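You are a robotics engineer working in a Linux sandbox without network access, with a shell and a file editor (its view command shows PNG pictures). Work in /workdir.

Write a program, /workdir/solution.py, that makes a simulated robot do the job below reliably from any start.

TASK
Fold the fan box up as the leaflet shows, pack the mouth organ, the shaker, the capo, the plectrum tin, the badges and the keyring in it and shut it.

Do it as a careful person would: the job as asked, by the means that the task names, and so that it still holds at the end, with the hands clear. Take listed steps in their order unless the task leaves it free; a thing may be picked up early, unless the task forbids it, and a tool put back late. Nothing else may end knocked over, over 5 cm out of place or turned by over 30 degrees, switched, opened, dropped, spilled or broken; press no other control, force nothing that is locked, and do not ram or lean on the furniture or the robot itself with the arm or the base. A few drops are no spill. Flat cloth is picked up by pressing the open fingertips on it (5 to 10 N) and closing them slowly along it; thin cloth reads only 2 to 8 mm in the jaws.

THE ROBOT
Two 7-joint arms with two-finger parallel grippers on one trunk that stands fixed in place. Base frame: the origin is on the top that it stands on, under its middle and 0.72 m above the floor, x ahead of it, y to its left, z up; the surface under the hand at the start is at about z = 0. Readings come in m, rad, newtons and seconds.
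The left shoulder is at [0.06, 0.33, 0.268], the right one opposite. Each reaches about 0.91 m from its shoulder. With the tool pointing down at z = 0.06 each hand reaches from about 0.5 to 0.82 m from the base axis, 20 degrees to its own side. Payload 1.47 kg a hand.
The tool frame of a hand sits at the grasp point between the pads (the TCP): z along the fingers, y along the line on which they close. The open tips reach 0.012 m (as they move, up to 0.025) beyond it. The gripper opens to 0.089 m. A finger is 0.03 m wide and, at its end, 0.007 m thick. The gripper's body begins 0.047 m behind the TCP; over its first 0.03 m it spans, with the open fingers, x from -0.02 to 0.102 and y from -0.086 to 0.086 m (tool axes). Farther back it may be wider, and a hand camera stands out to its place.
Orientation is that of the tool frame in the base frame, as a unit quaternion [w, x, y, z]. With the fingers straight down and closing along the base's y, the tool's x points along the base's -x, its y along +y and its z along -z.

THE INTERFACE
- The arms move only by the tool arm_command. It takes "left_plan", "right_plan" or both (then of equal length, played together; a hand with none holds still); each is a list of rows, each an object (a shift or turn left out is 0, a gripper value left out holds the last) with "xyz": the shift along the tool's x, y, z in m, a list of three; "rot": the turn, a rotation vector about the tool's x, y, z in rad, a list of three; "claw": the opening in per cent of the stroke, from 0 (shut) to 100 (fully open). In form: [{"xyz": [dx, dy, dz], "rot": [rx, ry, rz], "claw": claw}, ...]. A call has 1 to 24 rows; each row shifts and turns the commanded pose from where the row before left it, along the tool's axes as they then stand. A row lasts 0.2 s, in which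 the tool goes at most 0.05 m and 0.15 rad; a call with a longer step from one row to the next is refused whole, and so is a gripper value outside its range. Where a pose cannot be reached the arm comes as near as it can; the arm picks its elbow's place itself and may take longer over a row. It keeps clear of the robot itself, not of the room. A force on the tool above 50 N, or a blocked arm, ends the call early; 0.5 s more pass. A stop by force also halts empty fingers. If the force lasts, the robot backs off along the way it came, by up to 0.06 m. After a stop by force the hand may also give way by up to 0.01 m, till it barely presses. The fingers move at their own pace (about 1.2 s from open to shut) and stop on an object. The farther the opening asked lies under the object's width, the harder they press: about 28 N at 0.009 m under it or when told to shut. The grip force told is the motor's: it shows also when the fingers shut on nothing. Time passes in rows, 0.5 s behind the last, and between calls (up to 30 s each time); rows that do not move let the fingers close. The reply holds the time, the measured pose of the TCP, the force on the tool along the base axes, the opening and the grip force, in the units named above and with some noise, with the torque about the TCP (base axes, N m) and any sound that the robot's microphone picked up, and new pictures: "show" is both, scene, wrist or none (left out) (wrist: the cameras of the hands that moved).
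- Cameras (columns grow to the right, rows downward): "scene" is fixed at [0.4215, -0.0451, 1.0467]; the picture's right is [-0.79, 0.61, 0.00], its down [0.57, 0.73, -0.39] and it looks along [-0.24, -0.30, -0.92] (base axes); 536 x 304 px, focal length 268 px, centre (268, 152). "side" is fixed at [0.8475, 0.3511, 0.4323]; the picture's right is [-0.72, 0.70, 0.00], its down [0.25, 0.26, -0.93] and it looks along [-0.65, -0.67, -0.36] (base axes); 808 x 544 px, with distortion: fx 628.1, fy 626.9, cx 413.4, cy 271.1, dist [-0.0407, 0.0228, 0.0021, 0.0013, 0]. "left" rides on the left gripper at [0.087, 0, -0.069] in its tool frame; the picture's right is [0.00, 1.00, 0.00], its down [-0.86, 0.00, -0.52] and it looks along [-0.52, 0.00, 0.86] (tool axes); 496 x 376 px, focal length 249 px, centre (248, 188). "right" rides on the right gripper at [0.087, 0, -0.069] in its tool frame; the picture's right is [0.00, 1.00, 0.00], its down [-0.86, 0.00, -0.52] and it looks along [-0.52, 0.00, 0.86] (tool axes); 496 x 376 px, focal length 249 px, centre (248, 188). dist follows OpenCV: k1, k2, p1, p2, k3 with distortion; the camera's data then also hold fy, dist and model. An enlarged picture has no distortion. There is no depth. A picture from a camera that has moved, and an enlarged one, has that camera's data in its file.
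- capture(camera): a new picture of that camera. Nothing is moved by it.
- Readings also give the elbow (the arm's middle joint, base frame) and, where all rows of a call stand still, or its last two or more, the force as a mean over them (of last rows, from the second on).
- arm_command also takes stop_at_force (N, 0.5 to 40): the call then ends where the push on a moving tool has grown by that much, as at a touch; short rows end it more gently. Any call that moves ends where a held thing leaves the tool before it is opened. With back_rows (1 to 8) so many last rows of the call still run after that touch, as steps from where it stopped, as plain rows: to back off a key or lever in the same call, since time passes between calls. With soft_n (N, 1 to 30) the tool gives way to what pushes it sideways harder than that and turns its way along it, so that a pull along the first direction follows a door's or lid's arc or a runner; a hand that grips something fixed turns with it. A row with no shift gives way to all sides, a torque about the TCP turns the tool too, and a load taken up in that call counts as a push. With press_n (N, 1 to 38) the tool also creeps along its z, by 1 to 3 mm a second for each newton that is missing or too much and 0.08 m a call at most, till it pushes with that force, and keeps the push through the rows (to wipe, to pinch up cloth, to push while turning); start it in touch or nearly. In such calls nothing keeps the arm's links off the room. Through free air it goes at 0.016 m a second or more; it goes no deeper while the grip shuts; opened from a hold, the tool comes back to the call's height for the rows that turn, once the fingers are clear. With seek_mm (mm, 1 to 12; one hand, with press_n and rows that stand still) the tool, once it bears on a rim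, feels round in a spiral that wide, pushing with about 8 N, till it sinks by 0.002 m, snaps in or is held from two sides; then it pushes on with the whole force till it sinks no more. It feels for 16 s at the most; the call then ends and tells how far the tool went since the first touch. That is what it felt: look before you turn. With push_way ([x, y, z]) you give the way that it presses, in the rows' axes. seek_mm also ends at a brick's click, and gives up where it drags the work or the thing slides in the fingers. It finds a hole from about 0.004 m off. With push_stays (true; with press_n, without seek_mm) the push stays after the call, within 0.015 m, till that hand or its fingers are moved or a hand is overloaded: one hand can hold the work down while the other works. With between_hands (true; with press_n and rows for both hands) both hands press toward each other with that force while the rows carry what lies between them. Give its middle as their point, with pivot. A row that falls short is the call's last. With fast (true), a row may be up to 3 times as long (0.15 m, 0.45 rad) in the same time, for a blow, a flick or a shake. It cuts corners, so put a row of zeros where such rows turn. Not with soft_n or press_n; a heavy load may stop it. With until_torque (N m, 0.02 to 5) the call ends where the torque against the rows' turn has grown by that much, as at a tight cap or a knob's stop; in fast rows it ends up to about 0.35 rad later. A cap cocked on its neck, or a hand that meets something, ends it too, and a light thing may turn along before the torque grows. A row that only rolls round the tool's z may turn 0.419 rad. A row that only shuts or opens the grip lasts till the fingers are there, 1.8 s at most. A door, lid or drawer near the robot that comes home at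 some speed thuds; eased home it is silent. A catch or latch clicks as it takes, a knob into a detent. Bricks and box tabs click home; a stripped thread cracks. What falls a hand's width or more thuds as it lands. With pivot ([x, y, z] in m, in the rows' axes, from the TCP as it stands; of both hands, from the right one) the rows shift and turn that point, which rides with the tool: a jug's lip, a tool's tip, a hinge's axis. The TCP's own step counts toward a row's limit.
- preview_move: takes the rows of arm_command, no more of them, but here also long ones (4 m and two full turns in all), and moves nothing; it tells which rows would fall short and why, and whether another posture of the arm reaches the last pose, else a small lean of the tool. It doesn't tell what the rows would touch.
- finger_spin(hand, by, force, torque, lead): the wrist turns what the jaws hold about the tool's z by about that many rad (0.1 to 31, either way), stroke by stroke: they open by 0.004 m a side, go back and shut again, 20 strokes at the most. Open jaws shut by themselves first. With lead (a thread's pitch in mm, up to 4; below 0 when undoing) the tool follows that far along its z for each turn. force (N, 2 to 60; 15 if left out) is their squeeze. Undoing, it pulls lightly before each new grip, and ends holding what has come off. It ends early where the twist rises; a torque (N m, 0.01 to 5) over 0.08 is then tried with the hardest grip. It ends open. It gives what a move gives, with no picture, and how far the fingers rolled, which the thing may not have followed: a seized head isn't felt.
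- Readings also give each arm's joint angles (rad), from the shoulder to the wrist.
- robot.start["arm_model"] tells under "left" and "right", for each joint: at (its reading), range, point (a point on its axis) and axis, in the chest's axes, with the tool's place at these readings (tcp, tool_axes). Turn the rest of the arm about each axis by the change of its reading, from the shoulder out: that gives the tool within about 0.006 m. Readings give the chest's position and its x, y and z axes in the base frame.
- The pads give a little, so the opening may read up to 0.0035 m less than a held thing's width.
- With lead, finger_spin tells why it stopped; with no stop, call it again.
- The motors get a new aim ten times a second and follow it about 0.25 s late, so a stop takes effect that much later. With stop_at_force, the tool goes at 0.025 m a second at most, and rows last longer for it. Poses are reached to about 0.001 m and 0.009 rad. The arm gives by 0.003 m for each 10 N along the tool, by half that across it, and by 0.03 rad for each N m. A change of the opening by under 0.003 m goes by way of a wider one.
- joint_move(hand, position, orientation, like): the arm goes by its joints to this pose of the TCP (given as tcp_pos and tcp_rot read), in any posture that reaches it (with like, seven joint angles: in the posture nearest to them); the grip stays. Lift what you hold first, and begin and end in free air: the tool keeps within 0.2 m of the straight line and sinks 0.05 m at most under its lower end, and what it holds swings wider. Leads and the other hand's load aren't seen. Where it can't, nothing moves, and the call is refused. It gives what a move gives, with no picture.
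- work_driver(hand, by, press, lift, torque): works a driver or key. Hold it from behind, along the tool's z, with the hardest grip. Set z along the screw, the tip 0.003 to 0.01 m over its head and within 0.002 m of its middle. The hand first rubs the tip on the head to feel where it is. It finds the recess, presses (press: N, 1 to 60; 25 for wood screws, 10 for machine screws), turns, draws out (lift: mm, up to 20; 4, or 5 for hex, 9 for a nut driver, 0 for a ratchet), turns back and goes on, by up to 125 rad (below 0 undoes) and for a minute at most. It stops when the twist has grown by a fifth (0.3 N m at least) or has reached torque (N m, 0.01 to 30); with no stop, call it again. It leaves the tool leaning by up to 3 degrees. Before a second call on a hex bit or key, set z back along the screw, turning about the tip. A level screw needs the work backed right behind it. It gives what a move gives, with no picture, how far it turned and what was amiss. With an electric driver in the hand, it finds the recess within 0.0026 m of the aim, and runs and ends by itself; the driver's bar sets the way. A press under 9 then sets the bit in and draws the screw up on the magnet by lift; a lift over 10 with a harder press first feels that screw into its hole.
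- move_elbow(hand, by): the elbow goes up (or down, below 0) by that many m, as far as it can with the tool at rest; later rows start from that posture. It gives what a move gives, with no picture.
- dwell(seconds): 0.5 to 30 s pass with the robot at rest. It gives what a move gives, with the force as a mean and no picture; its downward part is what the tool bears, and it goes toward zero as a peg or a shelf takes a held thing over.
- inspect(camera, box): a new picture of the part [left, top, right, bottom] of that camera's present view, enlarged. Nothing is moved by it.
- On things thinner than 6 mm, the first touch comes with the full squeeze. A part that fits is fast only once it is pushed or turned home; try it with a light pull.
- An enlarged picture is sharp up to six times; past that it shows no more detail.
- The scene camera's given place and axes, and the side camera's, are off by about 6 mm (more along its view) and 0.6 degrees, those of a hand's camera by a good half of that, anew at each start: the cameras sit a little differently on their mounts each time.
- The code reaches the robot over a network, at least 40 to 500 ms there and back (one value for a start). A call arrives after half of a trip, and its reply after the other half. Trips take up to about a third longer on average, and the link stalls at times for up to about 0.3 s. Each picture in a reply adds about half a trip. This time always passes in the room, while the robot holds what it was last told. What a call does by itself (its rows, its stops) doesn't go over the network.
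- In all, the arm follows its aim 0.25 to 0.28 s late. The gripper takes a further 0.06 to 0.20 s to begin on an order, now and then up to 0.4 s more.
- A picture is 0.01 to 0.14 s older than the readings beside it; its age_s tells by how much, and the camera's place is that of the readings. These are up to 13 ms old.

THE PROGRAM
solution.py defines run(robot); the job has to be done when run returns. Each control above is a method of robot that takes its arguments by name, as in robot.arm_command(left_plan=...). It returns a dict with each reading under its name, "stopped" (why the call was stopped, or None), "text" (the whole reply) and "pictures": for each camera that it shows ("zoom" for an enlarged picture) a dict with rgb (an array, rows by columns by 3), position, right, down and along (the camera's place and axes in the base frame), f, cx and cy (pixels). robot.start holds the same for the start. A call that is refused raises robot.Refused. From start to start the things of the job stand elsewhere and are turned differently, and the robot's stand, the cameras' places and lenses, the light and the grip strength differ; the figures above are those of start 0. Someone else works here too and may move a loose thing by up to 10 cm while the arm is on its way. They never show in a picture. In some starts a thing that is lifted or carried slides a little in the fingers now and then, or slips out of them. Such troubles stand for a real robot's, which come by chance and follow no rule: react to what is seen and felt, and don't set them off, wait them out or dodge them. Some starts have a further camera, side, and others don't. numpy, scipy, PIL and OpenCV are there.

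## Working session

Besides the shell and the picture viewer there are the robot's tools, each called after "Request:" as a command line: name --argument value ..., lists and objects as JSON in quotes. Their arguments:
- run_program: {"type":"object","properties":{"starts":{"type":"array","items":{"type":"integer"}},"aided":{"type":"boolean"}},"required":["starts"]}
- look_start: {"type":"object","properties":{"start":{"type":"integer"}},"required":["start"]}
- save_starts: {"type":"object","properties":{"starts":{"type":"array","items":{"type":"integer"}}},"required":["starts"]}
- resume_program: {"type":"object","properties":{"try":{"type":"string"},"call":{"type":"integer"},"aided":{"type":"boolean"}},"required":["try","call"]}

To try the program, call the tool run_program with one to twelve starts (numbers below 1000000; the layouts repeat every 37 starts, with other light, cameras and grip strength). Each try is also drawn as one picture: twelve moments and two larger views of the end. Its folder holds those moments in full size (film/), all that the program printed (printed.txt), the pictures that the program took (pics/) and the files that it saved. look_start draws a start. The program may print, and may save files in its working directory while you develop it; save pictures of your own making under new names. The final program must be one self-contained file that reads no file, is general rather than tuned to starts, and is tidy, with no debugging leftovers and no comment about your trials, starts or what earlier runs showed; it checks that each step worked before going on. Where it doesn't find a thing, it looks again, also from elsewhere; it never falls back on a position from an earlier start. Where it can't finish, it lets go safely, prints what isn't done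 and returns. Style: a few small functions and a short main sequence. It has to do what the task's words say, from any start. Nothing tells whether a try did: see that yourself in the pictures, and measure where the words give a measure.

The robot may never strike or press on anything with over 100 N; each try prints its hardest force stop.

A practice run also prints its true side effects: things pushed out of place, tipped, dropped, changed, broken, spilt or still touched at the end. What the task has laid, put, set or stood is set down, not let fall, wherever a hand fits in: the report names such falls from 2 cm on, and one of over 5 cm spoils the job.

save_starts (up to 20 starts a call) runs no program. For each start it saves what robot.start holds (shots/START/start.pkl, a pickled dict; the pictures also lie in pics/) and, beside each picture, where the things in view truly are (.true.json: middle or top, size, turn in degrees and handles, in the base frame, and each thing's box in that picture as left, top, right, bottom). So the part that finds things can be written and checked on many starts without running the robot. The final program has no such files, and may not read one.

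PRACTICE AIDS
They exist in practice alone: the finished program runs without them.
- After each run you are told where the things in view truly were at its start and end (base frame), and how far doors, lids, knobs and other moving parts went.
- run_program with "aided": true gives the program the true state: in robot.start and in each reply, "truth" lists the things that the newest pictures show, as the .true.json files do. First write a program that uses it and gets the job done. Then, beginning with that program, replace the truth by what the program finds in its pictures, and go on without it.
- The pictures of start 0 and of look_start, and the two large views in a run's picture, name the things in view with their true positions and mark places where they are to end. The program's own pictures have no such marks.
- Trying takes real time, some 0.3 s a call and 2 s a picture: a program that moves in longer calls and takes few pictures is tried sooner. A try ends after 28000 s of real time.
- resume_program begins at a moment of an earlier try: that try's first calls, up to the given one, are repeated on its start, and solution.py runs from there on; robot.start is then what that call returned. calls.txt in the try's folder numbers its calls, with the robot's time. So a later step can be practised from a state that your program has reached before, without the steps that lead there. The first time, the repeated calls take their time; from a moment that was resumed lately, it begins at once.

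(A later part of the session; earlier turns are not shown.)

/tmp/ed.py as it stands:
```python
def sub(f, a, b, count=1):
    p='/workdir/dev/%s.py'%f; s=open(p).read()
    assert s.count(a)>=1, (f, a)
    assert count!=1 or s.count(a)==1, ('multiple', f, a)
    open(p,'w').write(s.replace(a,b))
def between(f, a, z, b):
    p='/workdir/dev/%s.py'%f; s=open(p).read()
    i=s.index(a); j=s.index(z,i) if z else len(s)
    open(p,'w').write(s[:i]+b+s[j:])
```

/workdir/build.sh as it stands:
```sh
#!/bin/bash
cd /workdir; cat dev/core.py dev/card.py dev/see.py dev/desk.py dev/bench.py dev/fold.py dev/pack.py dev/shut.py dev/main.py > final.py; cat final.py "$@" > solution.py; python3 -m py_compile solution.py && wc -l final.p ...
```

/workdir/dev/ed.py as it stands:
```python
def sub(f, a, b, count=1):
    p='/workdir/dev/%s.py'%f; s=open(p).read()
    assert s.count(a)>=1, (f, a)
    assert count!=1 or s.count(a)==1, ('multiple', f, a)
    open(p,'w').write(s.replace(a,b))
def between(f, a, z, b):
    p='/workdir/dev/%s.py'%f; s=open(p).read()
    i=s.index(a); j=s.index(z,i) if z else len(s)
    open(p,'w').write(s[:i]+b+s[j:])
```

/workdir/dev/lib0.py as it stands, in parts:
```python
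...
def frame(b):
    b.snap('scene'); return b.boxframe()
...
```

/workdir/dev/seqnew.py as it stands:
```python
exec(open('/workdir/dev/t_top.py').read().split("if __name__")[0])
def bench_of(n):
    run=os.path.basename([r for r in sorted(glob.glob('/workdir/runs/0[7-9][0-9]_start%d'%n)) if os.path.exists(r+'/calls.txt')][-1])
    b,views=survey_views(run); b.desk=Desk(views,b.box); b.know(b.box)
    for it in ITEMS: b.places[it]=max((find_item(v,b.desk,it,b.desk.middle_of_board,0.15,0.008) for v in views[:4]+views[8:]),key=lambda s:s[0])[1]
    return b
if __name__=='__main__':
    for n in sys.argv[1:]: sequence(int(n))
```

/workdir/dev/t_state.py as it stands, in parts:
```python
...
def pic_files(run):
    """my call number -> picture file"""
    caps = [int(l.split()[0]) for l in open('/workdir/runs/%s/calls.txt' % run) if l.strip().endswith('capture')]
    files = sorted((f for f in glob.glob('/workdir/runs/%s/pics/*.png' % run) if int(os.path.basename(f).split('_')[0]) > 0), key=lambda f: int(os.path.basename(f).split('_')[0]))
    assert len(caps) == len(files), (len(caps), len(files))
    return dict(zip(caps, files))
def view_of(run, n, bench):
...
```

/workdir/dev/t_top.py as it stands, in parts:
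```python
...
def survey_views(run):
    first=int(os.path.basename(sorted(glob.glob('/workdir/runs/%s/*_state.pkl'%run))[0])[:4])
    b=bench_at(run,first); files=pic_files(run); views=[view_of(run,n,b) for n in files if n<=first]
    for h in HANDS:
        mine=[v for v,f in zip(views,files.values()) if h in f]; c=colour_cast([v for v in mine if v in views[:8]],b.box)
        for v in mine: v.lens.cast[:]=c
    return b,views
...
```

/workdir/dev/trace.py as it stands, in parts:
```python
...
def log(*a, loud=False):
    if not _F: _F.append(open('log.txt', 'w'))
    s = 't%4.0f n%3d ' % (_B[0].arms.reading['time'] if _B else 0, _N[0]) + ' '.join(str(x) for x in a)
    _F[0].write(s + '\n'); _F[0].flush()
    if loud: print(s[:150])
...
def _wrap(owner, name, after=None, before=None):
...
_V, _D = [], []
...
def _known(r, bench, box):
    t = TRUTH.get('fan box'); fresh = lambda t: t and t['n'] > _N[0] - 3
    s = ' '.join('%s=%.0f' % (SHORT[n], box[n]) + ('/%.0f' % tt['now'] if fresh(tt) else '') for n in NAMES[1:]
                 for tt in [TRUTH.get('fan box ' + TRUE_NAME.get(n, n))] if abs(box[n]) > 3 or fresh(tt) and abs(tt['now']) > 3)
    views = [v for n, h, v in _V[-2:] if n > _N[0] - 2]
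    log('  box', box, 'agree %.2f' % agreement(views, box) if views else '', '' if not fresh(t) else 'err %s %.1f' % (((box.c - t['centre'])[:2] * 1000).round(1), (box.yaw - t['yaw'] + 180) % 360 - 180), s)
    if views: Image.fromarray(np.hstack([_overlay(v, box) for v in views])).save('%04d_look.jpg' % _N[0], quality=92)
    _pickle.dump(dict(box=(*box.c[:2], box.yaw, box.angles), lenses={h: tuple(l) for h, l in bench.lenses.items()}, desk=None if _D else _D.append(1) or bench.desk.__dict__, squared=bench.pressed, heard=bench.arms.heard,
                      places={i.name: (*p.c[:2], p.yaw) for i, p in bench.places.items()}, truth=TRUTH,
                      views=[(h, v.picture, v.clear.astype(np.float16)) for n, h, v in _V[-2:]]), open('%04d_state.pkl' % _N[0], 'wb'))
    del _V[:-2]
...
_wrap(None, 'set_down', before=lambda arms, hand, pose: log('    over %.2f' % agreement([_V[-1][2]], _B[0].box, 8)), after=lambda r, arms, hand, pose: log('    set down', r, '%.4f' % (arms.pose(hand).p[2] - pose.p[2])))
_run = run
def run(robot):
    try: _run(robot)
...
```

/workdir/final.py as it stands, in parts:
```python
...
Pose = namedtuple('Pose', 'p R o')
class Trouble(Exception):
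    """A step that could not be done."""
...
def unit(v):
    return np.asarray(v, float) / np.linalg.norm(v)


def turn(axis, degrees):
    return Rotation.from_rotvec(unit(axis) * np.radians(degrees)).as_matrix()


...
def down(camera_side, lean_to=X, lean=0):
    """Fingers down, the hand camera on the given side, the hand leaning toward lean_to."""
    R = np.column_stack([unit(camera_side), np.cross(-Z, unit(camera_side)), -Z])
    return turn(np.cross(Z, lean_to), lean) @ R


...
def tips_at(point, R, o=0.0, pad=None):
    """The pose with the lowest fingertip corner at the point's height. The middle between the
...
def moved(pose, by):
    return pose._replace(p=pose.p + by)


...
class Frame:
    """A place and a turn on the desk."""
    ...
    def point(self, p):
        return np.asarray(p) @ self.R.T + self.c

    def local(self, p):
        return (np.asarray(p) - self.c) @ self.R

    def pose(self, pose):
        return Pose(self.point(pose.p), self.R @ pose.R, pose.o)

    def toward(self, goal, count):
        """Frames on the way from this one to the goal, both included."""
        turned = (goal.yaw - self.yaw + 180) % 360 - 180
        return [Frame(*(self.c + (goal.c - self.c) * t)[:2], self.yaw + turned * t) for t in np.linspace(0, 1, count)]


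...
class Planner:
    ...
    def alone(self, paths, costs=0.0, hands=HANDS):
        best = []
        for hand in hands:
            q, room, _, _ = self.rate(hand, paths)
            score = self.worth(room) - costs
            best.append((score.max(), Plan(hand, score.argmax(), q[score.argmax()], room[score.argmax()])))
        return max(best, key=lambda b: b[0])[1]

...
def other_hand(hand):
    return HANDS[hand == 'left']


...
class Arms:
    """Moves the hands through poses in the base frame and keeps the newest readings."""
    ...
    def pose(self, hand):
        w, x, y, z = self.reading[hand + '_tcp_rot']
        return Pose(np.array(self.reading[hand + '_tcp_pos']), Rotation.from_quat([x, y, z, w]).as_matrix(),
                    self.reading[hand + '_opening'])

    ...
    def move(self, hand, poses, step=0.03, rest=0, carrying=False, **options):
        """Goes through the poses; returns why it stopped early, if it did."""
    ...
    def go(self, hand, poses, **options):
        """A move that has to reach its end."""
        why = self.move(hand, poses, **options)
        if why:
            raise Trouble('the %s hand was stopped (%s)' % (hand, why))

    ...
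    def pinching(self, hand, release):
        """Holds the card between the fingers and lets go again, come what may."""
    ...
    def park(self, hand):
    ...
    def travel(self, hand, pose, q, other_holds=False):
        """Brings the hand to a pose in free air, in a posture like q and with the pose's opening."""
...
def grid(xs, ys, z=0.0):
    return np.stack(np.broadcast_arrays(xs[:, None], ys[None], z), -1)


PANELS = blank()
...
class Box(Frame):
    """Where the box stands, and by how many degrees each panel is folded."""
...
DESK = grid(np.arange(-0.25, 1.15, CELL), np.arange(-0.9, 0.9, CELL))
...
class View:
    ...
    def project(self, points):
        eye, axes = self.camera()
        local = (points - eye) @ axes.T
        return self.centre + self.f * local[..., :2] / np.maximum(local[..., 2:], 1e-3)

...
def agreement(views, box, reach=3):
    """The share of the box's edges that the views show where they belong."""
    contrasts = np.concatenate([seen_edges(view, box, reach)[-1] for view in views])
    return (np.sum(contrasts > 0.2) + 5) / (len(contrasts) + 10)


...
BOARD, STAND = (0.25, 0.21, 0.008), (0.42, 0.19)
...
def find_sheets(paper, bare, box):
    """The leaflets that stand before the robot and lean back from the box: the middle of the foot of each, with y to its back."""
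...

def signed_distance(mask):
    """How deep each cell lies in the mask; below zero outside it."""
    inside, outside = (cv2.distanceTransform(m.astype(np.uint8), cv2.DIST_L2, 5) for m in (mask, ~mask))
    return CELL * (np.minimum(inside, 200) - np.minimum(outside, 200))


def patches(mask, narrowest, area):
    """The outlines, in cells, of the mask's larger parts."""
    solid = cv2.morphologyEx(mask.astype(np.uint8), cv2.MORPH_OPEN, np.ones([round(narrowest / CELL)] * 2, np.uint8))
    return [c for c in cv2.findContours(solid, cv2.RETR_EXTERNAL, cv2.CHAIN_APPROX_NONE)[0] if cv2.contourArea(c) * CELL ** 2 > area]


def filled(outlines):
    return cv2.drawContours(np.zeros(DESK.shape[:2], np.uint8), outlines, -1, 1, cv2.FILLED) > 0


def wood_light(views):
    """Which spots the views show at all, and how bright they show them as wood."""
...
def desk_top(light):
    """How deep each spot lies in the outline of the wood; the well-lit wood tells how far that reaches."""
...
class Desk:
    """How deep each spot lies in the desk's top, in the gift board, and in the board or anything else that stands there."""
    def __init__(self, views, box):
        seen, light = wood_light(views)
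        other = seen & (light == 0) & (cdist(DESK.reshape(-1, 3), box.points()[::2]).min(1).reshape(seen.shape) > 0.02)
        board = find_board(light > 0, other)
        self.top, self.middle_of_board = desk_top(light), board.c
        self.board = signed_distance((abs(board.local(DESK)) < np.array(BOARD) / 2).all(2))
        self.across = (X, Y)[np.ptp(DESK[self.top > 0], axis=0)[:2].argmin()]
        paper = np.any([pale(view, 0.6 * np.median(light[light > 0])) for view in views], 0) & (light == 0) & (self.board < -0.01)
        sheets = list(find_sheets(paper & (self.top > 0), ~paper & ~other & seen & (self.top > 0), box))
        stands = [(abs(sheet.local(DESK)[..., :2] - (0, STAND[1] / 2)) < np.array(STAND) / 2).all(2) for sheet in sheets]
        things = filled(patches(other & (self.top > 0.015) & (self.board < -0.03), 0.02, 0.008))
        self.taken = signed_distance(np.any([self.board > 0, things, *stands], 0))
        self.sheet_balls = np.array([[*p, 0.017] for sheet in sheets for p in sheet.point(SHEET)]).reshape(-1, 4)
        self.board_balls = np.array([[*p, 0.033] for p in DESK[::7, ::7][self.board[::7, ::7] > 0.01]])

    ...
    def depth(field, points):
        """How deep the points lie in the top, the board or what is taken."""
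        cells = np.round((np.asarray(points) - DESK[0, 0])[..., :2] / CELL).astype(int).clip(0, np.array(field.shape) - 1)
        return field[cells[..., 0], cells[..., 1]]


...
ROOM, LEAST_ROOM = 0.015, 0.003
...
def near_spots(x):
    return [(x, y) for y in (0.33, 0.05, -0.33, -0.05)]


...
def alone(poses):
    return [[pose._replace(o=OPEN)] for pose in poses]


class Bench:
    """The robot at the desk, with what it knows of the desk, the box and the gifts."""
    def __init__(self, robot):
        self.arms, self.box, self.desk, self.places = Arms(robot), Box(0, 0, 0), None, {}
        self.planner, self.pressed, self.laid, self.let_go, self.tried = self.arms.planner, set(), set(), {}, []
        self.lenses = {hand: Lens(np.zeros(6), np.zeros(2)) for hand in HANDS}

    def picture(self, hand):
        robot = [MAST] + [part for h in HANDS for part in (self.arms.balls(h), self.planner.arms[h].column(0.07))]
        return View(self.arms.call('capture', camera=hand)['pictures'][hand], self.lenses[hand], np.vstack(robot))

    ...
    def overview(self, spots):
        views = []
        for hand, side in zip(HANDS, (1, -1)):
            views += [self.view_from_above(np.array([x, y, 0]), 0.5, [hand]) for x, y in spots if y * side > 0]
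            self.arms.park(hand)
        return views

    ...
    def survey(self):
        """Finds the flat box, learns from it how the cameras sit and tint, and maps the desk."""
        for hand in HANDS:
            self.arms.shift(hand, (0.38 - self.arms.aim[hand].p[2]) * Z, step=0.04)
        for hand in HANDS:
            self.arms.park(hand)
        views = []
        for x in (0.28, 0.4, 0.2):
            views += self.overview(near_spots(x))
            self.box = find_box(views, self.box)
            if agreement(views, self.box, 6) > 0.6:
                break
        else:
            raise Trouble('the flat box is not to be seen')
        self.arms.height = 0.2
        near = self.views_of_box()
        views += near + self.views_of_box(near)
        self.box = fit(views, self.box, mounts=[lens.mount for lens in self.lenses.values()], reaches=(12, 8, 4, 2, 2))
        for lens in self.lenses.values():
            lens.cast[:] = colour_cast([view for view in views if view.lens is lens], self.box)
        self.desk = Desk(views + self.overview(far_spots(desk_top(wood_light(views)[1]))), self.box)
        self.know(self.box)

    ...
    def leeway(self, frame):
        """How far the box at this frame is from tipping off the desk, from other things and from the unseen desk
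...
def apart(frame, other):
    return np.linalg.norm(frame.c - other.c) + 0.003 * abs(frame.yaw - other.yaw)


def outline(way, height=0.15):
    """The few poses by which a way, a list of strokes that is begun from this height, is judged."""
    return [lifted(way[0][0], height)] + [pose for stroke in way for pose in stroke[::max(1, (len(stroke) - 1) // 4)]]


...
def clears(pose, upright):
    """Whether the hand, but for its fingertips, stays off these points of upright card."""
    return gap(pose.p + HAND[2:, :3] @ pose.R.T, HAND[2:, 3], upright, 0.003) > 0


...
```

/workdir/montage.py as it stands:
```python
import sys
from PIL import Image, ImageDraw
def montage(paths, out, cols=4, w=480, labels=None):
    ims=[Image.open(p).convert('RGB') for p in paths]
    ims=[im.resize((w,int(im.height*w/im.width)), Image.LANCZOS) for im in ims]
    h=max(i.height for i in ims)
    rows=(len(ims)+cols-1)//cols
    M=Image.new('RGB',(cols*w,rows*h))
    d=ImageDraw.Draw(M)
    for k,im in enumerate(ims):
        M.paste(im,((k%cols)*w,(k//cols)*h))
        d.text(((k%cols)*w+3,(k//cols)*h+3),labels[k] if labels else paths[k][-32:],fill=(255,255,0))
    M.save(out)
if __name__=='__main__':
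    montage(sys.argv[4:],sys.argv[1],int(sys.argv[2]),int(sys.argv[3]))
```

```bash
cd /workdir && cat > dev/aside.py <<'E'


# ---------------------------------------------------------------- a leaflet that stands on the card

def on_card(bench):
    return [sheet for sheet in bench.desk.sheets if under(sheet, bench.box.points()).max() > 0.04]


def way_aside(bench, sheet):
    """The leaflet's way to the bare piece of desk behind it that is farthest from the robot."""
    light = wood_light(bench.overview(sheet.point([(-0.12, 0.28, 0), (0.15, 0.28, 0)])[:, :2]))[1]
    top, stand = desk_top(light), grid(np.linspace(-0.5, 0.5, 15) * STAND[0], np.linspace(0, STAND[1], 7))
    taken = signed_distance(filled(patches((light == 0) & (top > 0.015) & (under(sheet, DESK) < -0.015), 0.02, 0.002)))
    goals = [Frame(*(sheet.c[:2] + shift), sheet.yaw + turned)
             for shift in product(np.arange(0, 0.25, 0.01), np.arange(-0.3, 0.31, 0.02)) for turned in range(-40, 41, 5)]
    for goal in sorted(goals, key=lambda goal: 0.1 * abs(goal.c[1] - sheet.c[1]) - goal.point(stand)[..., 0].min()):
        points, way = goal.point(stand), sheet.toward(goal, 6)
        if Desk.depth(taken, points).max() < -0.015 and Desk.depth(top, points[7, 3]) > 0.08 and plan_lift(bench, way)[0].room > ROOM:
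            return way
    raise Trouble('the leaflet stands on the card and there is no other place for it')


def plan_lift(bench, way):
    """The plan for carrying the leaflet by the middle of its upper edge, and the hand's path."""
    planner, slants = copy(bench.planner), np.array([(slant, side) for slant in (0, 25, 45) for side in (1, -1)])
    planner.things = bench.desk.board_balls
    grips = [Pose(np.array([0, 0.129, 0.258]), turn((0, 2 * side, -side), slant) @ down(side * X, Y, 26.6), 0.07) for slant, side in slants]
    paths = [[frame.pose(grip) for frame in way] for grip in grips]
    plan = planner.alone([[moved(path[0], 0.09 * Z), *path, moved(path[-1], 0.09 * Z)] for path in paths], 0.0003 * slants[:, 0])
    return plan, paths[plan.index]


def lift_sheet(bench, way):
    arms, (plan, path) = bench.arms, plan_lift(bench, way)
    arms.park(other_hand(plan.hand))
    arms.travel(plan.hand, moved(path[0], 0.09 * Z), plan.q)
    with suppress(Trouble):
        arms.go(plan.hand, path[0], stop_at_force=5)
        with arms.pinching(plan.hand, path[0].o):
            arms.go(plan.hand, [moved(pose, 0.012 * Z)._replace(o=0) for pose in path], step=0.012, carrying=True)
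            arms.move(plan.hand, moved(path[-1], -0.002 * Z)._replace(o=0), carrying=True, stop_at_force=3)
    arms.shift(plan.hand, 0.09 * Z)


def set_aside(bench):
    sheet = on_card(bench)[0]
    bench.borrowed = bench.borrowed or sheet
    lift_sheet(bench, way_aside(bench, sheet))
    bench.survey()


def way_back(bench):
    """The leaflet's way to where it stood at first; none if it stands there."""
    if not bench.borrowed:
        return []
    sheet = min(bench.desk.sheets, key=partial(apart, bench.borrowed), default=None)
    if not sheet:
        raise Trouble('the leaflet is not to be seen')
    return sheet.toward(bench.borrowed, 6) if apart(sheet, bench.borrowed) > 0.04 else []


def bars(box, way, margin):
    return max(under(sheet, box.point(PANELS['floor'].corners)).max() for sheet in way) > -margin


def shove(bench, way):
    """Open fingers push the shut box along one of its sides, toward the nearest place at which it leaves this way free."""
    box, steps = bench.box, np.arange(-25, 26) / 100
    for x, y in sorted(product(steps, steps), key=lambda shift: np.abs(shift).sum() + 0.03 * all(shift)):
        goal = Frame(*box.point([x, y, 0])[:2], box.yaw)
        if bars(goal, way, 0.02) or bench.leeway(goal).min() < 0:
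            continue
        for leg in filter(np.any, (x * X, y * Y)):
            paths = [[box.pose(tips_at(point + 0.012 * Z, down(-unit(leg), -leg, 5), 0.08)) for point in (-0.128 * unit(leg), leg - 0.109 * unit(leg))]]
            plan = bench.planner.alone([outline([path]) for path in paths])
            if plan.room > LEAST_ROOM and bench.leeway(Frame(*box.point(leg)[:2], box.yaw)).min() > 0:
                pass


def put_back(bench):
    way = way_back(bench)
    if bars(bench.box, way, 0.005):
        return shove(bench, way)
    lift_sheet(bench, way)
    bench.map_desk(bench.overview(near_spots(0.28)))
E
python3 - <<'E'
exec(open('/tmp/ed.py').read())
sub('desk','''        sheets = list(find_sheets(paper & (self.top > 0), ~paper & ~other & seen & (self.top > 0), box))
        stands = [(abs(sheet.local(DESK)[..., :2] - (0, STAND[1] / 2)) < np.array(STAND) / 2).all(2) for sheet in sheets]
''','''        self.sheets = list(find_sheets(paper & (self.top > 0), ~paper & ~other & seen & (self.top > 0), box))
''')
sub('desk',"things, *stands], 0))","things] + [under(sheet, DESK) > 0 for sheet in self.sheets], 0))")
sub('desk',"for sheet in sheets for p in","for sheet in self.sheets for p in")
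sub('desk','''def signed_distance(mask):''','''def under(sheet, points):
    """How deep the points lie under a leaflet's stand."""
    return (np.array(STAND) / 2 - abs(sheet.local(points)[..., :2] - (0, STAND[1] / 2))).min(-1)


def signed_distance(mask):''')
sub('bench','''        self.desk = Desk(views + self''','''        self.map_desk(views)

    def map_desk(self, views):
        self.desk = Desk(views + self''')
sub('bench',"self.desk, self.places = Arms(robot), Box(0, 0, 0), None, {}","self.desk, self.places, self.borrowed = Arms(robot), Box(0, 0, 0), None, {}, None")
E
sed -i 's#dev/shut.py dev/main.py#dev/shut.py dev/aside.py dev/main.py#' build.sh
cat > /tmp/ov.py <<'E'

def run(robot):
    bench = Bench(robot)
    try:
        bench.survey(); log('sheets', bench.desk.sheets, loud=True)
        sheet = on_card(bench)[0]; bench.borrowed = sheet
        try: log('aside', way_aside(bench, sheet)[-1], loud=True)
        except Exception: log(_tb.format_exc())
        lift_sheet(bench, sheet.toward(Frame(0.43, -0.04, 275), 6))
        bench.survey(); log('sheets', bench.desk.sheets, bench.box, loud=True)
    except Exception: print(_tb.format_exc()[-600:])
E
./build.sh dev/trace.py /tmp/ov.py
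cat > /tmp/t11.py <<'E'
exec(open('/workdir/dev/seqnew.py').read().split("if __name__=='__main__'")[0])
b=bench_of(66); sheet=on_card(b)[0]; print(sheet)
for g in (Frame(0.43,-0.04,275),Frame(0.45,-0.08,270),Frame(0.46,0.03,288)):
    plan,path=plan_lift(b,sheet.toward(g,6)); print(plan,path[0].R[2],clears(path[0],b.desk.sheet_balls[:,:3]))
E
OMP_NUM_THREADS=1 python3 /tmp/t11.py
```

```text
1844 final.py
(0.320, 0.165, 254)
Plan(hand='left', index=np.int64(5), q=array([0.035, 0.138, 0.049, 1.694, 0.71 , 1.843, 1.576]), room=np.float64(0.06914999342686595)) [-0.632 -0.448 -0.632] False
Plan(hand='right', index=np.int64(4), q=array([0.545, 0.084, 0.117, 1.86 , 0.972, 0.938, 2.202]), room=np.float64(0.060938051272863315)) [-0.632  0.448 -0.632] False
Plan(hand='left', index=np.int64(3), q=array([0.199, 0.188, 0.031, 1.511, 0.432, 1.895, 1.671]), room=np.float64(0.05064396668390105)) [-0.378 -0.448 -0.81 ] False
```

```bash
cd /workdir && sed -i 's/turn((0, 2 \* side, -side), slant)/turn((0, -2, 1), side * slant)/' dev/aside.py && ./build.sh dev/trace.py /tmp/ov.py && OMP_NUM_THREADS=1 python3 /tmp/t11.py
```

```text
1844 final.py
(0.320, 0.165, 254)
Plan(hand='left', index=np.int64(4), q=array([ 0.035,  0.138,  0.049,  1.694,  0.71 ,  1.843, -1.565]), room=np.float64(0.06914343510211135)) [ 0.632  0.448 -0.632] True
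Plan(hand='right', index=np.int64(5), q=array([ 0.545,  0.084,  0.117,  1.86 ,  0.972,  0.938, -0.939]), room=np.float64(0.06093805127286348)) [ 0.632 -0.448 -0.632] True
Plan(hand='left', index=np.int64(2), q=array([ 0.199,  0.188,  0.031,  1.511,  0.432,  1.895, -1.47 ]), room=np.float64(0.0506359043126109)) [ 0.378  0.448 -0.81 ] True
```

Request:
run_program --starts '[29,66]'

```text
start 29: the program ran to its end; ended at 63 s after 27 calls; force stops 0; side effects: none; picture: runs/077_start29/film.png
truly, at the start (base frame, m): fan box middle [0.27, 0.25, 0.002], turned 146.0 degrees; mouth organ middle [0.452, 0.449, 0.019], turned -24.0 degrees; fan box inside top [0.269, 0.248, 0.003], turned 146.0 degrees; shaker middle [0.523, 0.592, 0.018], turned -23.0 degrees; capo middle [0.487, 0.521, 0.017], turned -28.0 degrees; plectrum tin middle [0.55, 0.4, 0.016], turned -29.0 degrees; badges middle [0.621, 0.543, 0.017], turned -26.0 degrees; keyring middle [0.586, 0.472, 0.018], turned -22.0 degrees; box leaflet middle [0.415, 0.136, 0.135], turned -107.0 degrees; fan box inner wall middle [0.369, 0.394, 0.002], turned to -0.0 degrees (shut 90.0, open 0.0); gift board middle [0.528, 0.501, 0.004], turned -26.0 degrees; fan box wall top middle [0.353, 0.37, 0.002], turned to -0.2 degrees (shut 90.0, open 0.0); fan box front wall middle [0.337, 0.346, 0.002], turned to 0.1 degrees (shut 90.0, open 0.0); fan box right front ear middle [0.236, 0.416, 0.002], turned to -0.0 degrees (shut 90.0, open 0.0); fan box left back ear middle [0.305, 0.084, 0.002], turned to 0.0 degrees (shut 90.0, open 0.0); fan box left side middle [0.371, 0.181, 0.002], turned to -0.1 degrees (shut 90.0, open 0.0)
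truly, at the end (base frame, m): fan box middle [0.27, 0.25, 0.002], turned 146.0 degrees; mouth organ middle [0.452, 0.449, 0.019], turned -24.0 degrees; fan box inside top [0.269, 0.248, 0.003], turned 146.0 degrees; shaker middle [0.523, 0.592, 0.018], turned -23.0 degrees; capo middle [0.487, 0.521, 0.017], turned -28.0 degrees; plectrum tin middle [0.55, 0.4, 0.016], turned -29.0 degrees; badges middle [0.621, 0.543, 0.017], turned -26.0 degrees; keyring middle [0.586, 0.472, 0.018], turned -22.0 degrees; right studio speaker cord middle [0.592, -0.654, 0.206]; fan box inner wall middle [0.369, 0.394, 0.002], turned to -0.0 degrees (shut 90.0, open 0.0); fan box wall top middle [0.353, 0.37, 0.002], turned to -0.2 degrees (shut 90.0, open 0.0); fan box right front ear middle [0.236, 0.416, 0.002], turned to -0.0 degrees (shut 90.0, open 0.0); right studio speaker trim knob middle [0.635, -0.676, 0.475], turned to 135.0 degrees (shut 0.0, open 270.0); fan box front wall middle [0.337, 0.346, 0.002], turned to 0.1 degrees (shut 90.0, open 0.0); gift board middle [0.528, 0.501, 0.004], turned -26.0 degrees; fan box right side middle [0.17, 0.319, 0.002], turned to -0.0 degrees (shut 90.0, open 0.0)
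truly, parts that move: fan box inner wall turns from 90 (shut) to 0 (open) degrees: -0 at the start, -0 to -0 on the way, -0 at the end; fan box wall top turns from 90 (shut) to 0 (open) degrees: -0.2 at the start, -0.2 to -0.2 on the way, -0.2 at the end; fan box front wall turns from 90 (shut) to 0 (open) degrees: 0.1 at the start, 0.1 to 0.1 on the way, 0.1 at the end; fan box right front ear turns from 90 (shut) to 0 (open) degrees: -0 at the start, -0 to -0 on the way, -0 at the end; fan box left back ear turns from 90 (shut) to 0 (open) degrees: 0 at the start, 0 to 0 on the way, 0 at the end; fan box left side turns from 90 (shut) to 0 (open) degrees: -0.1 at the start, -0.1 to -0.1 on the way, -0.1 at the end; fan box left lid wing turns from 90 (shut) to 0 (open) degrees: -0 at the start, -0 to -0 on the way, -0 at the end; right studio speaker trim knob turns from 0 (shut) to 270 (open) degrees: 135 at the start, 135 to 135 on the way, 135 at the end
^^^^^^^^^^^^^^^^^^
                      places={i.name: (*p.c[:2], p.yaw) for i, p in bench.places.items()}, truth=TRUTH,
                      ^^^^^^^^^^^^^^^^^^^^^^^^^^^^^^^^^^^^^^^^^^^^^^^^^^^^^^^^^^^^^^^^^^^^^^^^^^^^^^^^^
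                      views=[(h, v.picture, v.clear.astype(np.float16)) for n, h, v in _V[-2:]]), open('%04d_state.pkl' % _N[0], 'wb'))
                      ^^^^^^^^^^^^^^^^^^^^^^^^^^^^^^^^^^^^^^^^^^^^^^^^^^^^^^^^^^^^^^^^^^^^^^^^^^^^^^^^^^^^^^^^^^^^^^^^^^^^^^^^^^^^^^^^^
_pickle.PicklingError: Can't pickle <class '<run_path>.Frame'>: import of module '<run_path>' failed

start 66: the program ran to its end; ended at 86 s after 38 calls; force stops 0; side effects: none; picture: runs/077_start66/film.png
truly, at the start (base frame, m): fan box middle [0.27, 0.25, 0.002], turned 146.0 degrees; mouth organ middle [0.452, 0.449, 0.019], turned -24.0 degrees; fan box inside top [0.269, 0.248, 0.003], turned 146.0 degrees; shaker middle [0.523, 0.592, 0.018], turned -23.0 degrees; capo middle [0.487, 0.521, 0.017], turned -28.0 degrees; plectrum tin middle [0.55, 0.4, 0.016], turned -29.0 degrees; badges middle [0.621, 0.543, 0.017], turned -26.0 degrees; keyring middle [0.586, 0.472, 0.018], turned -22.0 degrees; box leaflet middle [0.415, 0.136, 0.135], turned -107.0 degrees; fan box inner wall middle [0.369, 0.394, 0.002], turned to -0.0 degrees (shut 90.0, open 0.0); gift board middle [0.528, 0.501, 0.004], turned -26.0 degrees; fan box wall top middle [0.353, 0.37, 0.002], turned to -0.2 degrees (shut 90.0, open 0.0); fan box front wall middle [0.337, 0.346, 0.002], turned to 0.1 degrees (shut 90.0, open 0.0); fan box right front ear middle [0.236, 0.416, 0.002], turned to -0.0 degrees (shut 90.0, open 0.0); fan box left back ear middle [0.305, 0.084, 0.002], turned to 0.0 degrees (shut 90.0, open 0.0); fan box left side middle [0.371, 0.181, 0.002], turned to -0.1 degrees (shut 90.0, open 0.0)
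truly, at the end (base frame, m): fan box middle [0.27, 0.25, 0.002], turned 146.0 degrees; mouth organ middle [0.452, 0.449, 0.019], turned -24.0 degrees; fan box inside top [0.269, 0.248, 0.003], turned 146.0 degrees; shaker middle [0.523, 0.592, 0.018], turned -23.0 degrees; capo middle [0.487, 0.521, 0.017], turned -28.0 degrees; plectrum tin middle [0.55, 0.4, 0.016], turned -29.0 degrees; badges middle [0.621, 0.543, 0.017], turned -26.0 degrees; keyring middle [0.586, 0.472, 0.018], turned -22.0 degrees; right studio speaker cord middle [0.592, -0.654, 0.206]; fan box inner wall middle [0.369, 0.394, 0.002], turned to -0.0 degrees (shut 90.0, open 0.0); fan box wall top middle [0.353, 0.37, 0.002], turned to -0.2 degrees (shut 90.0, open 0.0); fan box right front ear middle [0.236, 0.416, 0.002], turned to -0.0 degrees (shut 90.0, open 0.0); fan box front wall middle [0.337, 0.346, 0.002], turned to 0.1 degrees (shut 90.0, open 0.0); gift board middle [0.528, 0.501, 0.004], turned -26.0 degrees; fan box right side middle [0.17, 0.319, 0.002], turned to -0.0 degrees (shut 90.0, open 0.0); box leaflet middle [0.415, 0.136, 0.135], turned -107.0 degrees
truly, parts that move: fan box inner wall turns from 90 (shut) to 0 (open) degrees: -0 at the start, -0 to -0 on the way, -0 at the end; fan box wall top turns from 90 (shut) to 0 (open) degrees: -0.2 at the start, -0.2 to -0.2 on the way, -0.2 at the end; fan box front wall turns from 90 (shut) to 0 (open) degrees: 0.1 at the start, 0.1 to 0.1 on the way, 0.1 at the end; fan box right front ear turns from 90 (shut) to 0 (open) degrees: -0 at the start, -0 to -0 on the way, -0 at the end; fan box left back ear turns from 90 (shut) to 0 (open) degrees: 0 at the start, 0 to 0 on the way, 0 at the end; fan box left side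 turns from 90 (shut) to 0 (open) degrees: -0.1 at the start, -0.1 to -0.1 on the way, -0.1 at the end; fan box left lid wing turns from 90 (shut) to 0 (open) degrees: -0 at the start, -0 to -0 on the way, -0 at the end; fan box back wall turns from 90 (shut) to 0 (open) degrees: -0 at the start, -0 to -0 on the way, -0 at the end
^^^^^^^^^^^^^^^^^^
                      places={i.name: (*p.c[:2], p.yaw) for i, p in bench.places.items()}, truth=TRUTH,
                      ^^^^^^^^^^^^^^^^^^^^^^^^^^^^^^^^^^^^^^^^^^^^^^^^^^^^^^^^^^^^^^^^^^^^^^^^^^^^^^^^^
                      views=[(h, v.picture, v.clear.astype(np.float16)) for n, h, v in _V[-2:]]), open('%04d_state.pkl' % _N[0], 'wb'))
                      ^^^^^^^^^^^^^^^^^^^^^^^^^^^^^^^^^^^^^^^^^^^^^^^^^^^^^^^^^^^^^^^^^^^^^^^^^^^^^^^^^^^^^^^^^^^^^^^^^^^^^^^^^^^^^^^^^
_pickle.PicklingError: Can't pickle <class '<run_path>.Frame'>: import of module '<run_path>' failed
```

```bash
cd /workdir && python3 - <<'E'
s=open('dev/trace.py').read()
s=s.replace("desk=None if _D else _D.append(1) or bench.desk.__dict__,","desk=None if bench.desk in _D else _D.append(bench.desk) or dict(bench.desk.__dict__, sheets=[(*f.c[:2], f.yaw) for f in bench.desk.sheets]),")
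s=s.replace("_run = run\n","_wrap(Bench, 'map_desk', after=lambda r, b, views: log('  sheets', b.desk.sheets))\n_wrap(None, 'lift_sheet', before=lambda b, way: log('  lift', way[0], way[-1]))\n_wrap(None, 'find_box', after=lambda r, views, box: log('  find_box', r, '%.2f' % agreement(views, r, 6)))\n_run = run\n")
open('dev/trace.py','w').write(s)
E
./build.sh dev/trace.py /tmp/ov.py
```

```text
1844 final.py
```

Request:
run_program --starts '[66,103]'

```text
start 66: the program ran to its end; ended at 166 s after 75 calls; force stops 0; side effects: none; picture: runs/078_start66/film.png
truly, at the start (base frame, m): fan box middle [0.27, 0.25, 0.002], turned 146.0 degrees; mouth organ middle [0.452, 0.449, 0.019], turned -24.0 degrees; fan box inside top [0.269, 0.248, 0.003], turned 146.0 degrees; shaker middle [0.523, 0.592, 0.018], turned -23.0 degrees; capo middle [0.487, 0.521, 0.017], turned -28.0 degrees; plectrum tin middle [0.55, 0.4, 0.016], turned -29.0 degrees; badges middle [0.621, 0.543, 0.017], turned -26.0 degrees; keyring middle [0.586, 0.472, 0.018], turned -22.0 degrees; box leaflet middle [0.415, 0.136, 0.135], turned -107.0 degrees; fan box inner wall middle [0.369, 0.394, 0.002], turned to -0.0 degrees (shut 90.0, open 0.0); gift board middle [0.528, 0.501, 0.004], turned -26.0 degrees; fan box wall top middle [0.353, 0.37, 0.002], turned to -0.2 degrees (shut 90.0, open 0.0); fan box front wall middle [0.337, 0.346, 0.002], turned to 0.1 degrees (shut 90.0, open 0.0); fan box right front ear middle [0.236, 0.416, 0.002], turned to -0.0 degrees (shut 90.0, open 0.0); fan box left back ear middle [0.305, 0.084, 0.002], turned to 0.0 degrees (shut 90.0, open 0.0); fan box left side middle [0.371, 0.181, 0.002], turned to -0.1 degrees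 (shut 90.0, open 0.0)
truly, at the end (base frame, m): fan box middle [0.27, 0.25, 0.002], turned 146.0 degrees; mouth organ middle [0.452, 0.449, 0.019], turned -24.0 degrees; fan box inside top [0.269, 0.248, 0.003], turned 146.0 degrees; shaker middle [0.523, 0.592, 0.018], turned -23.0 degrees; capo middle [0.487, 0.521, 0.017], turned -28.0 degrees; plectrum tin middle [0.55, 0.4, 0.016], turned -29.0 degrees; badges middle [0.621, 0.543, 0.017], turned -26.0 degrees; keyring middle [0.586, 0.472, 0.018], turned -22.0 degrees; right studio speaker cord middle [0.592, -0.654, 0.206]; fan box inner wall middle [0.369, 0.394, 0.002], turned to -0.0 degrees (shut 90.0, open 0.0); fan box wall top middle [0.353, 0.37, 0.002], turned to -0.2 degrees (shut 90.0, open 0.0); fan box right front ear middle [0.236, 0.416, 0.002], turned to 0.0 degrees (shut 90.0, open 0.0); fan box front wall middle [0.337, 0.346, 0.002], turned to 0.1 degrees (shut 90.0, open 0.0); gift board middle [0.528, 0.501, 0.004], turned -26.0 degrees; fan box right side middle [0.17, 0.319, 0.002], turned to -0.0 degrees (shut 90.0, open 0.0); box leaflet middle [0.415, 0.136, 0.135], turned -107.0 degrees
truly, parts that move: fan box inner wall turns from 90 (shut) to 0 (open) degrees: -0 at the start, -0 to -0 on the way, -0 at the end; fan box wall top turns from 90 (shut) to 0 (open) degrees: -0.2 at the start, -0.2 to -0.2 on the way, -0.2 at the end; fan box front wall turns from 90 (shut) to 0 (open) degrees: 0.1 at the start, 0.1 to 0.1 on the way, 0.1 at the end; fan box right front ear turns from 90 (shut) to 0 (open) degrees: -0 at the start, -0 to -0 on the way, 0 at the end; fan box left back ear turns from 90 (shut) to 0 (open) degrees: 0 at the start, 0 to 0 on the way, 0 at the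 end; fan box left side turns from 90 (shut) to 0 (open) degrees: -0.1 at the start, -0.3 to -0.1 on the way, -0.3 at the end; fan box left lid wing turns from 90 (shut) to 0 (open) degrees: -0 at the start, -0 to -0 on the way, -0 at the end; fan box back wall turns from 90 (shut) to 0 (open) degrees: -0 at the start, -0 to -0 on the way, -0 at the end
t  86 n 38 sheets [(0.3200, 0.1750, 254.0)]
t 100 n 44 aside (0.4800, -0.1050, 269.0)
t 166 n 75 sheets [(0.3200, 0.1650, 254.0)] (0.2715, 0.2503, 145.3)

start 103: the program ran to its end; ended at 152 s after 65 calls; force stops 0; side effects: none; picture: runs/078_start103/film.png
truly, at the start (base frame, m): fan box middle [0.27, 0.25, 0.002], turned 146.0 degrees; mouth organ middle [0.452, 0.449, 0.019], turned -24.0 degrees; fan box inside top [0.269, 0.248, 0.003], turned 146.0 degrees; shaker middle [0.523, 0.592, 0.018], turned -23.0 degrees; capo middle [0.487, 0.521, 0.017], turned -28.0 degrees; plectrum tin middle [0.55, 0.4, 0.016], turned -29.0 degrees; badges middle [0.621, 0.543, 0.017], turned -26.0 degrees; keyring middle [0.586, 0.472, 0.018], turned -22.0 degrees; box leaflet middle [0.415, 0.136, 0.135], turned -107.0 degrees; fan box inner wall middle [0.369, 0.394, 0.002], turned to -0.0 degrees (shut 90.0, open 0.0); gift board middle [0.528, 0.501, 0.004], turned -26.0 degrees; fan box wall top middle [0.353, 0.37, 0.002], turned to -0.2 degrees (shut 90.0, open 0.0); fan box left back ear middle [0.305, 0.084, 0.002], turned to 0.0 degrees (shut 90.0, open 0.0); fan box right front ear middle [0.236, 0.416, 0.002], turned to -0.0 degrees (shut 90.0, open 0.0); fan box front wall middle [0.337, 0.346, 0.002], turned to 0.1 degrees (shut 90.0, open 0.0); fan box left side middle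 [0.371, 0.181, 0.002], turned to -0.1 degrees (shut 90.0, open 0.0)
truly, at the end (base frame, m): fan box middle [0.27, 0.25, 0.002], turned 146.0 degrees; mouth organ middle [0.452, 0.449, 0.019], turned -24.0 degrees; fan box inside top [0.269, 0.248, 0.003], turned 146.0 degrees; shaker middle [0.523, 0.592, 0.018], turned -23.0 degrees; capo middle [0.487, 0.521, 0.017], turned -28.0 degrees; plectrum tin middle [0.55, 0.4, 0.016], turned -29.0 degrees; badges middle [0.621, 0.543, 0.017], turned -26.0 degrees; keyring middle [0.586, 0.472, 0.018], turned -22.0 degrees; right studio speaker cord middle [0.592, -0.654, 0.206]; fan box inner wall middle [0.369, 0.394, 0.002], turned to -0.0 degrees (shut 90.0, open 0.0); fan box wall top middle [0.353, 0.37, 0.002], turned to -0.2 degrees (shut 90.0, open 0.0); fan box right front ear middle [0.236, 0.416, 0.002], turned to -0.0 degrees (shut 90.0, open 0.0); fan box front wall middle [0.337, 0.346, 0.002], turned to 0.1 degrees (shut 90.0, open 0.0); gift board middle [0.528, 0.501, 0.004], turned -26.0 degrees; fan box right side middle [0.17, 0.319, 0.002], turned to -0.0 degrees (shut 90.0, open 0.0); box leaflet middle [0.415, 0.136, 0.135], turned -107.0 degrees
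truly, parts that move: fan box inner wall turns from 90 (shut) to 0 (open) degrees: -0 at the start, -0 to -0 on the way, -0 at the end; fan box wall top turns from 90 (shut) to 0 (open) degrees: -0.2 at the start, -0.2 to -0.2 on the way, -0.2 at the end; fan box left back ear turns from 90 (shut) to 0 (open) degrees: 0 at the start, 0 to 0 on the way, 0 at the end; fan box right front ear turns from 90 (shut) to 0 (open) degrees: -0 at the start, -0 to -0 on the way, -0 at the end; fan box front wall turns from 90 (shut) to 0 (open) degrees: 0.1 at the start, 0.1 to 0.1 on the way, 0.1 at the end; fan box left side turns from 90 (shut) to 0 (open) degrees: -0.1 at the start, -0.1 to -0.1 on the way, -0.1 at the end; fan box left lid wing turns from 90 (shut) to 0 (open) degrees: -0 at the start, -0 to -0 on the way, -0 at the end; fan box right side turns from 90 (shut) to 0 (open) degrees: -0 at the start, -0 to -0 on the way, -0 at the end
t  60 n 28 sheets [(0.3200, 0.1650, 254.0)]
t  77 n 34 aside (0.4900, -0.1150, 269.0)
t 151 n 65 sheets [(0.3200, 0.1650, 254.0)] (0.2710, 0.2504, 145.4)
```

```bash
cd /workdir && cat runs/078_start{66,103}/log.txt | cut -c1-190; grep -E "^n(3[4-9]|4[0-3]) " runs/078_start103/moves.txt | cut -c1-170
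```

```text
t  31 n 16   find_box (0.1674, 0.1245, 325.0) 0.46
t  53 n 26   find_box (0.2674, 0.2488, 505.5) 0.72
t  86 n 38   box (0.2714, 0.2503, 505.3)   
t  86 n 38   sheets [(0.3200, 0.1750, 254.0)]
t  86 n 38 sheets [(0.3200, 0.1750, 254.0)]
t 100 n 44 aside (0.4800, -0.1050, 269.0)
t 100 n 44   lift (0.3200, 0.1750, 254.0) (0.4300, -0.0400, 275.0)
t 108 n 47       stopped ['left_plan'] stopped in row 3 (left hand): the force on the tool changed by as much as was asked; the commanded pose now lies on the row's line, as far along as the
t 108 n 47 TROUBLE the left hand was stopped (stopped in row 3 (left hand): the force on the tool changed by as much as was asked; the commanded pose now lies on the row's line, as far along
t 136 n 63   find_box (0.2713, 0.2507, 145.3) 0.72
t 166 n 75   box (0.2715, 0.2503, 145.3)   
t 166 n 75   sheets [(0.3200, 0.1650, 254.0)]
t 166 n 75 sheets [(0.3200, 0.1650, 254.0)] (0.2715, 0.2503, 145.3)
t  28 n 16   find_box (0.2725, 0.2482, 144.9) 0.72
t  60 n 28   box (0.2711, 0.2504, 145.4)   
t  60 n 28   sheets [(0.3200, 0.1650, 254.0)]
t  60 n 28 sheets [(0.3200, 0.1650, 254.0)]
t  77 n 34 aside (0.4900, -0.1150, 269.0)
t  77 n 34   lift (0.3200, 0.1650, 254.0) (0.4300, -0.0400, 275.0)
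t  86 n 37       stopped ['left_plan'] stopped in row 3 (left hand): the force on the tool changed by as much as was asked; the commanded pose now lies on the row's line, as far along as the
t  86 n 37 TROUBLE the left hand was stopped (stopped in row 3 (left hand): the force on the tool changed by as much as was asked; the commanded pose now lies on the row's line, as far along
t 118 n 53   find_box (0.2709, 0.2507, 145.4) 0.71
t 151 n 65   box (0.2710, 0.2504, 145.4)   
t 151 n 65   sheets [(0.3200, 0.1650, 254.0)]
t 151 n 65 sheets [(0.3200, 0.1650, 254.0)] (0.2710, 0.2504, 145.4)
n34 t77 joint r l p[0.3306 0.4798 0.3597] F[ 0.4 -0.1 -0.6] o0.0891 | r p[ 0.3299 -0.4805  0.36  ] F[-0.4  0.2  0. ] o0.0887
n35 t81 joint l l p[0.4447 0.129  0.3483] F[0.5 0.3 0.1] o0.0891 | r p[ 0.33   -0.4805  0.36  ] F[ 0.9 -0.4 -0.8] o0.0887
n36 t82 arm_c ['l1'] l p[0.4447 0.1293 0.3482] F[ 0.18 -0.09 -0.02] o0.0701 | r p[ 0.33   -0.4804  0.36  ] F[-0.11  0.08 -0.01] o0.0887
n37 t86 arm_c ['l3'] l p[0.4436 0.1301 0.2936] F[-0.7  0.3  2.6] o0.0701 | r p[ 0.33   -0.4804  0.36  ] F[ 0.2  0.9 -0.4] o0.0887
n38 t87 arm_c ['l3'] l p[0.4431 0.1295 0.3828] F[ 0.  -0.5 -0.5] o0.0701 | r p[ 0.33   -0.4804  0.36  ] F[ 0.  -0.1  0.7] o0.0887
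n39 t88 arm_c ['l1'] l p[0.4429 0.1295 0.3789] F[-0.2 -0.1 -0.2] o0.0701 | r p[ 0.33   -0.4804  0.36  ] F[ 0.   0.8 -0.6] o0.0887
n40 t89 arm_c ['r1'] l p[0.443  0.1295 0.3791] F[-0.4 -0.7 -1.5] o0.0701 | r p[ 0.3278 -0.4793  0.3804] F[-0.1  0.1  0.2] o0.0887
n41 t91 joint l l p[0.3307 0.4802 0.3602] F[0.1 0.3 1. ] o0.0701 | r p[ 0.328  -0.4792  0.3803] F[-0.6  0.   0.2] o0.0887
n42 t92 joint r l p[0.3307 0.4802 0.3602] F[-0.6 -0.2  0.1] o0.0701 | r p[ 0.3299 -0.4803  0.36  ] F[-0.3 -0.4  0.5] o0.0887
n43 t98 joint l l p[0.3081 0.2824 0.4038] F[ 1.  -0.2  0.2] o0.0701 | r p[ 0.3299 -0.4803  0.36  ] F[0.7 0.  1.3] o0.0887
```

```bash
cd /workdir && cat > /tmp/t12.py <<'E'
exec(open('/workdir/dev/t_top.py').read().split("if __name__")[0])
fs=[]
for run in ('078_start66','078_start103'):
    b,first=survey_views(run); ns=list(pic_files(run))[len(first):][:2]; views=[view_of(run,n,b) for n in ns]
    sheet=Frame(0.323,0.164,253)
    for v,n in zip(views,ns):
        im=v.picture['rgb'].copy()
        for y,c in ((0.133,(255,0,255)),(0.15,(0,255,0))):
            for p in v.project(sheet.point([(x,y,0.266) for x in np.linspace(-.21,.21,22)])): cv2.circle(im,tuple(int(x) for x in p.round().clip(-99,999)),1,c,-1)
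        for p in v.project(np.array([(x,x-0.72,0) for x in np.arange(0.3,0.9,0.02)])): cv2.circle(im,tuple(int(x) for x in p.round().clip(-99,999)),1,(0,255,255),-1)
        fs.append('/tmp/a_%s_%d.png'%(run,n)); cv2.imwrite(fs[-1],im[...,::-1])
    light=wood_light(views)[1]; top=desk_top(light)
    taken = signed_distance(filled(patches((light == 0) & (top > 0.015) & (under(sheet, DESK) < -0.015), 0.02, 0.002)))
    l=np.dstack([light.clip(0,255)]*3).astype(np.uint8); l[(light>0)&(light<40)]=(0,0,90); l[abs(top)<0.006]=(255,255,0); l[abs(taken)<0.006]=(255,0,255); l[abs(DESK[...,1]-DESK[...,0]+0.72)<0.003]=(0,255,255)
    fs.append('/tmp/b_%s.png'%run); cv2.imwrite(fs[-1],l[::-1,::-1,::-1])
os.system('python3 /workdir/montage.py /tmp/m.png 3 496 '+' '.join(fs))
E
OMP_NUM_THREADS=1 python3 /tmp/t12.py
```

```text
(no output)
```

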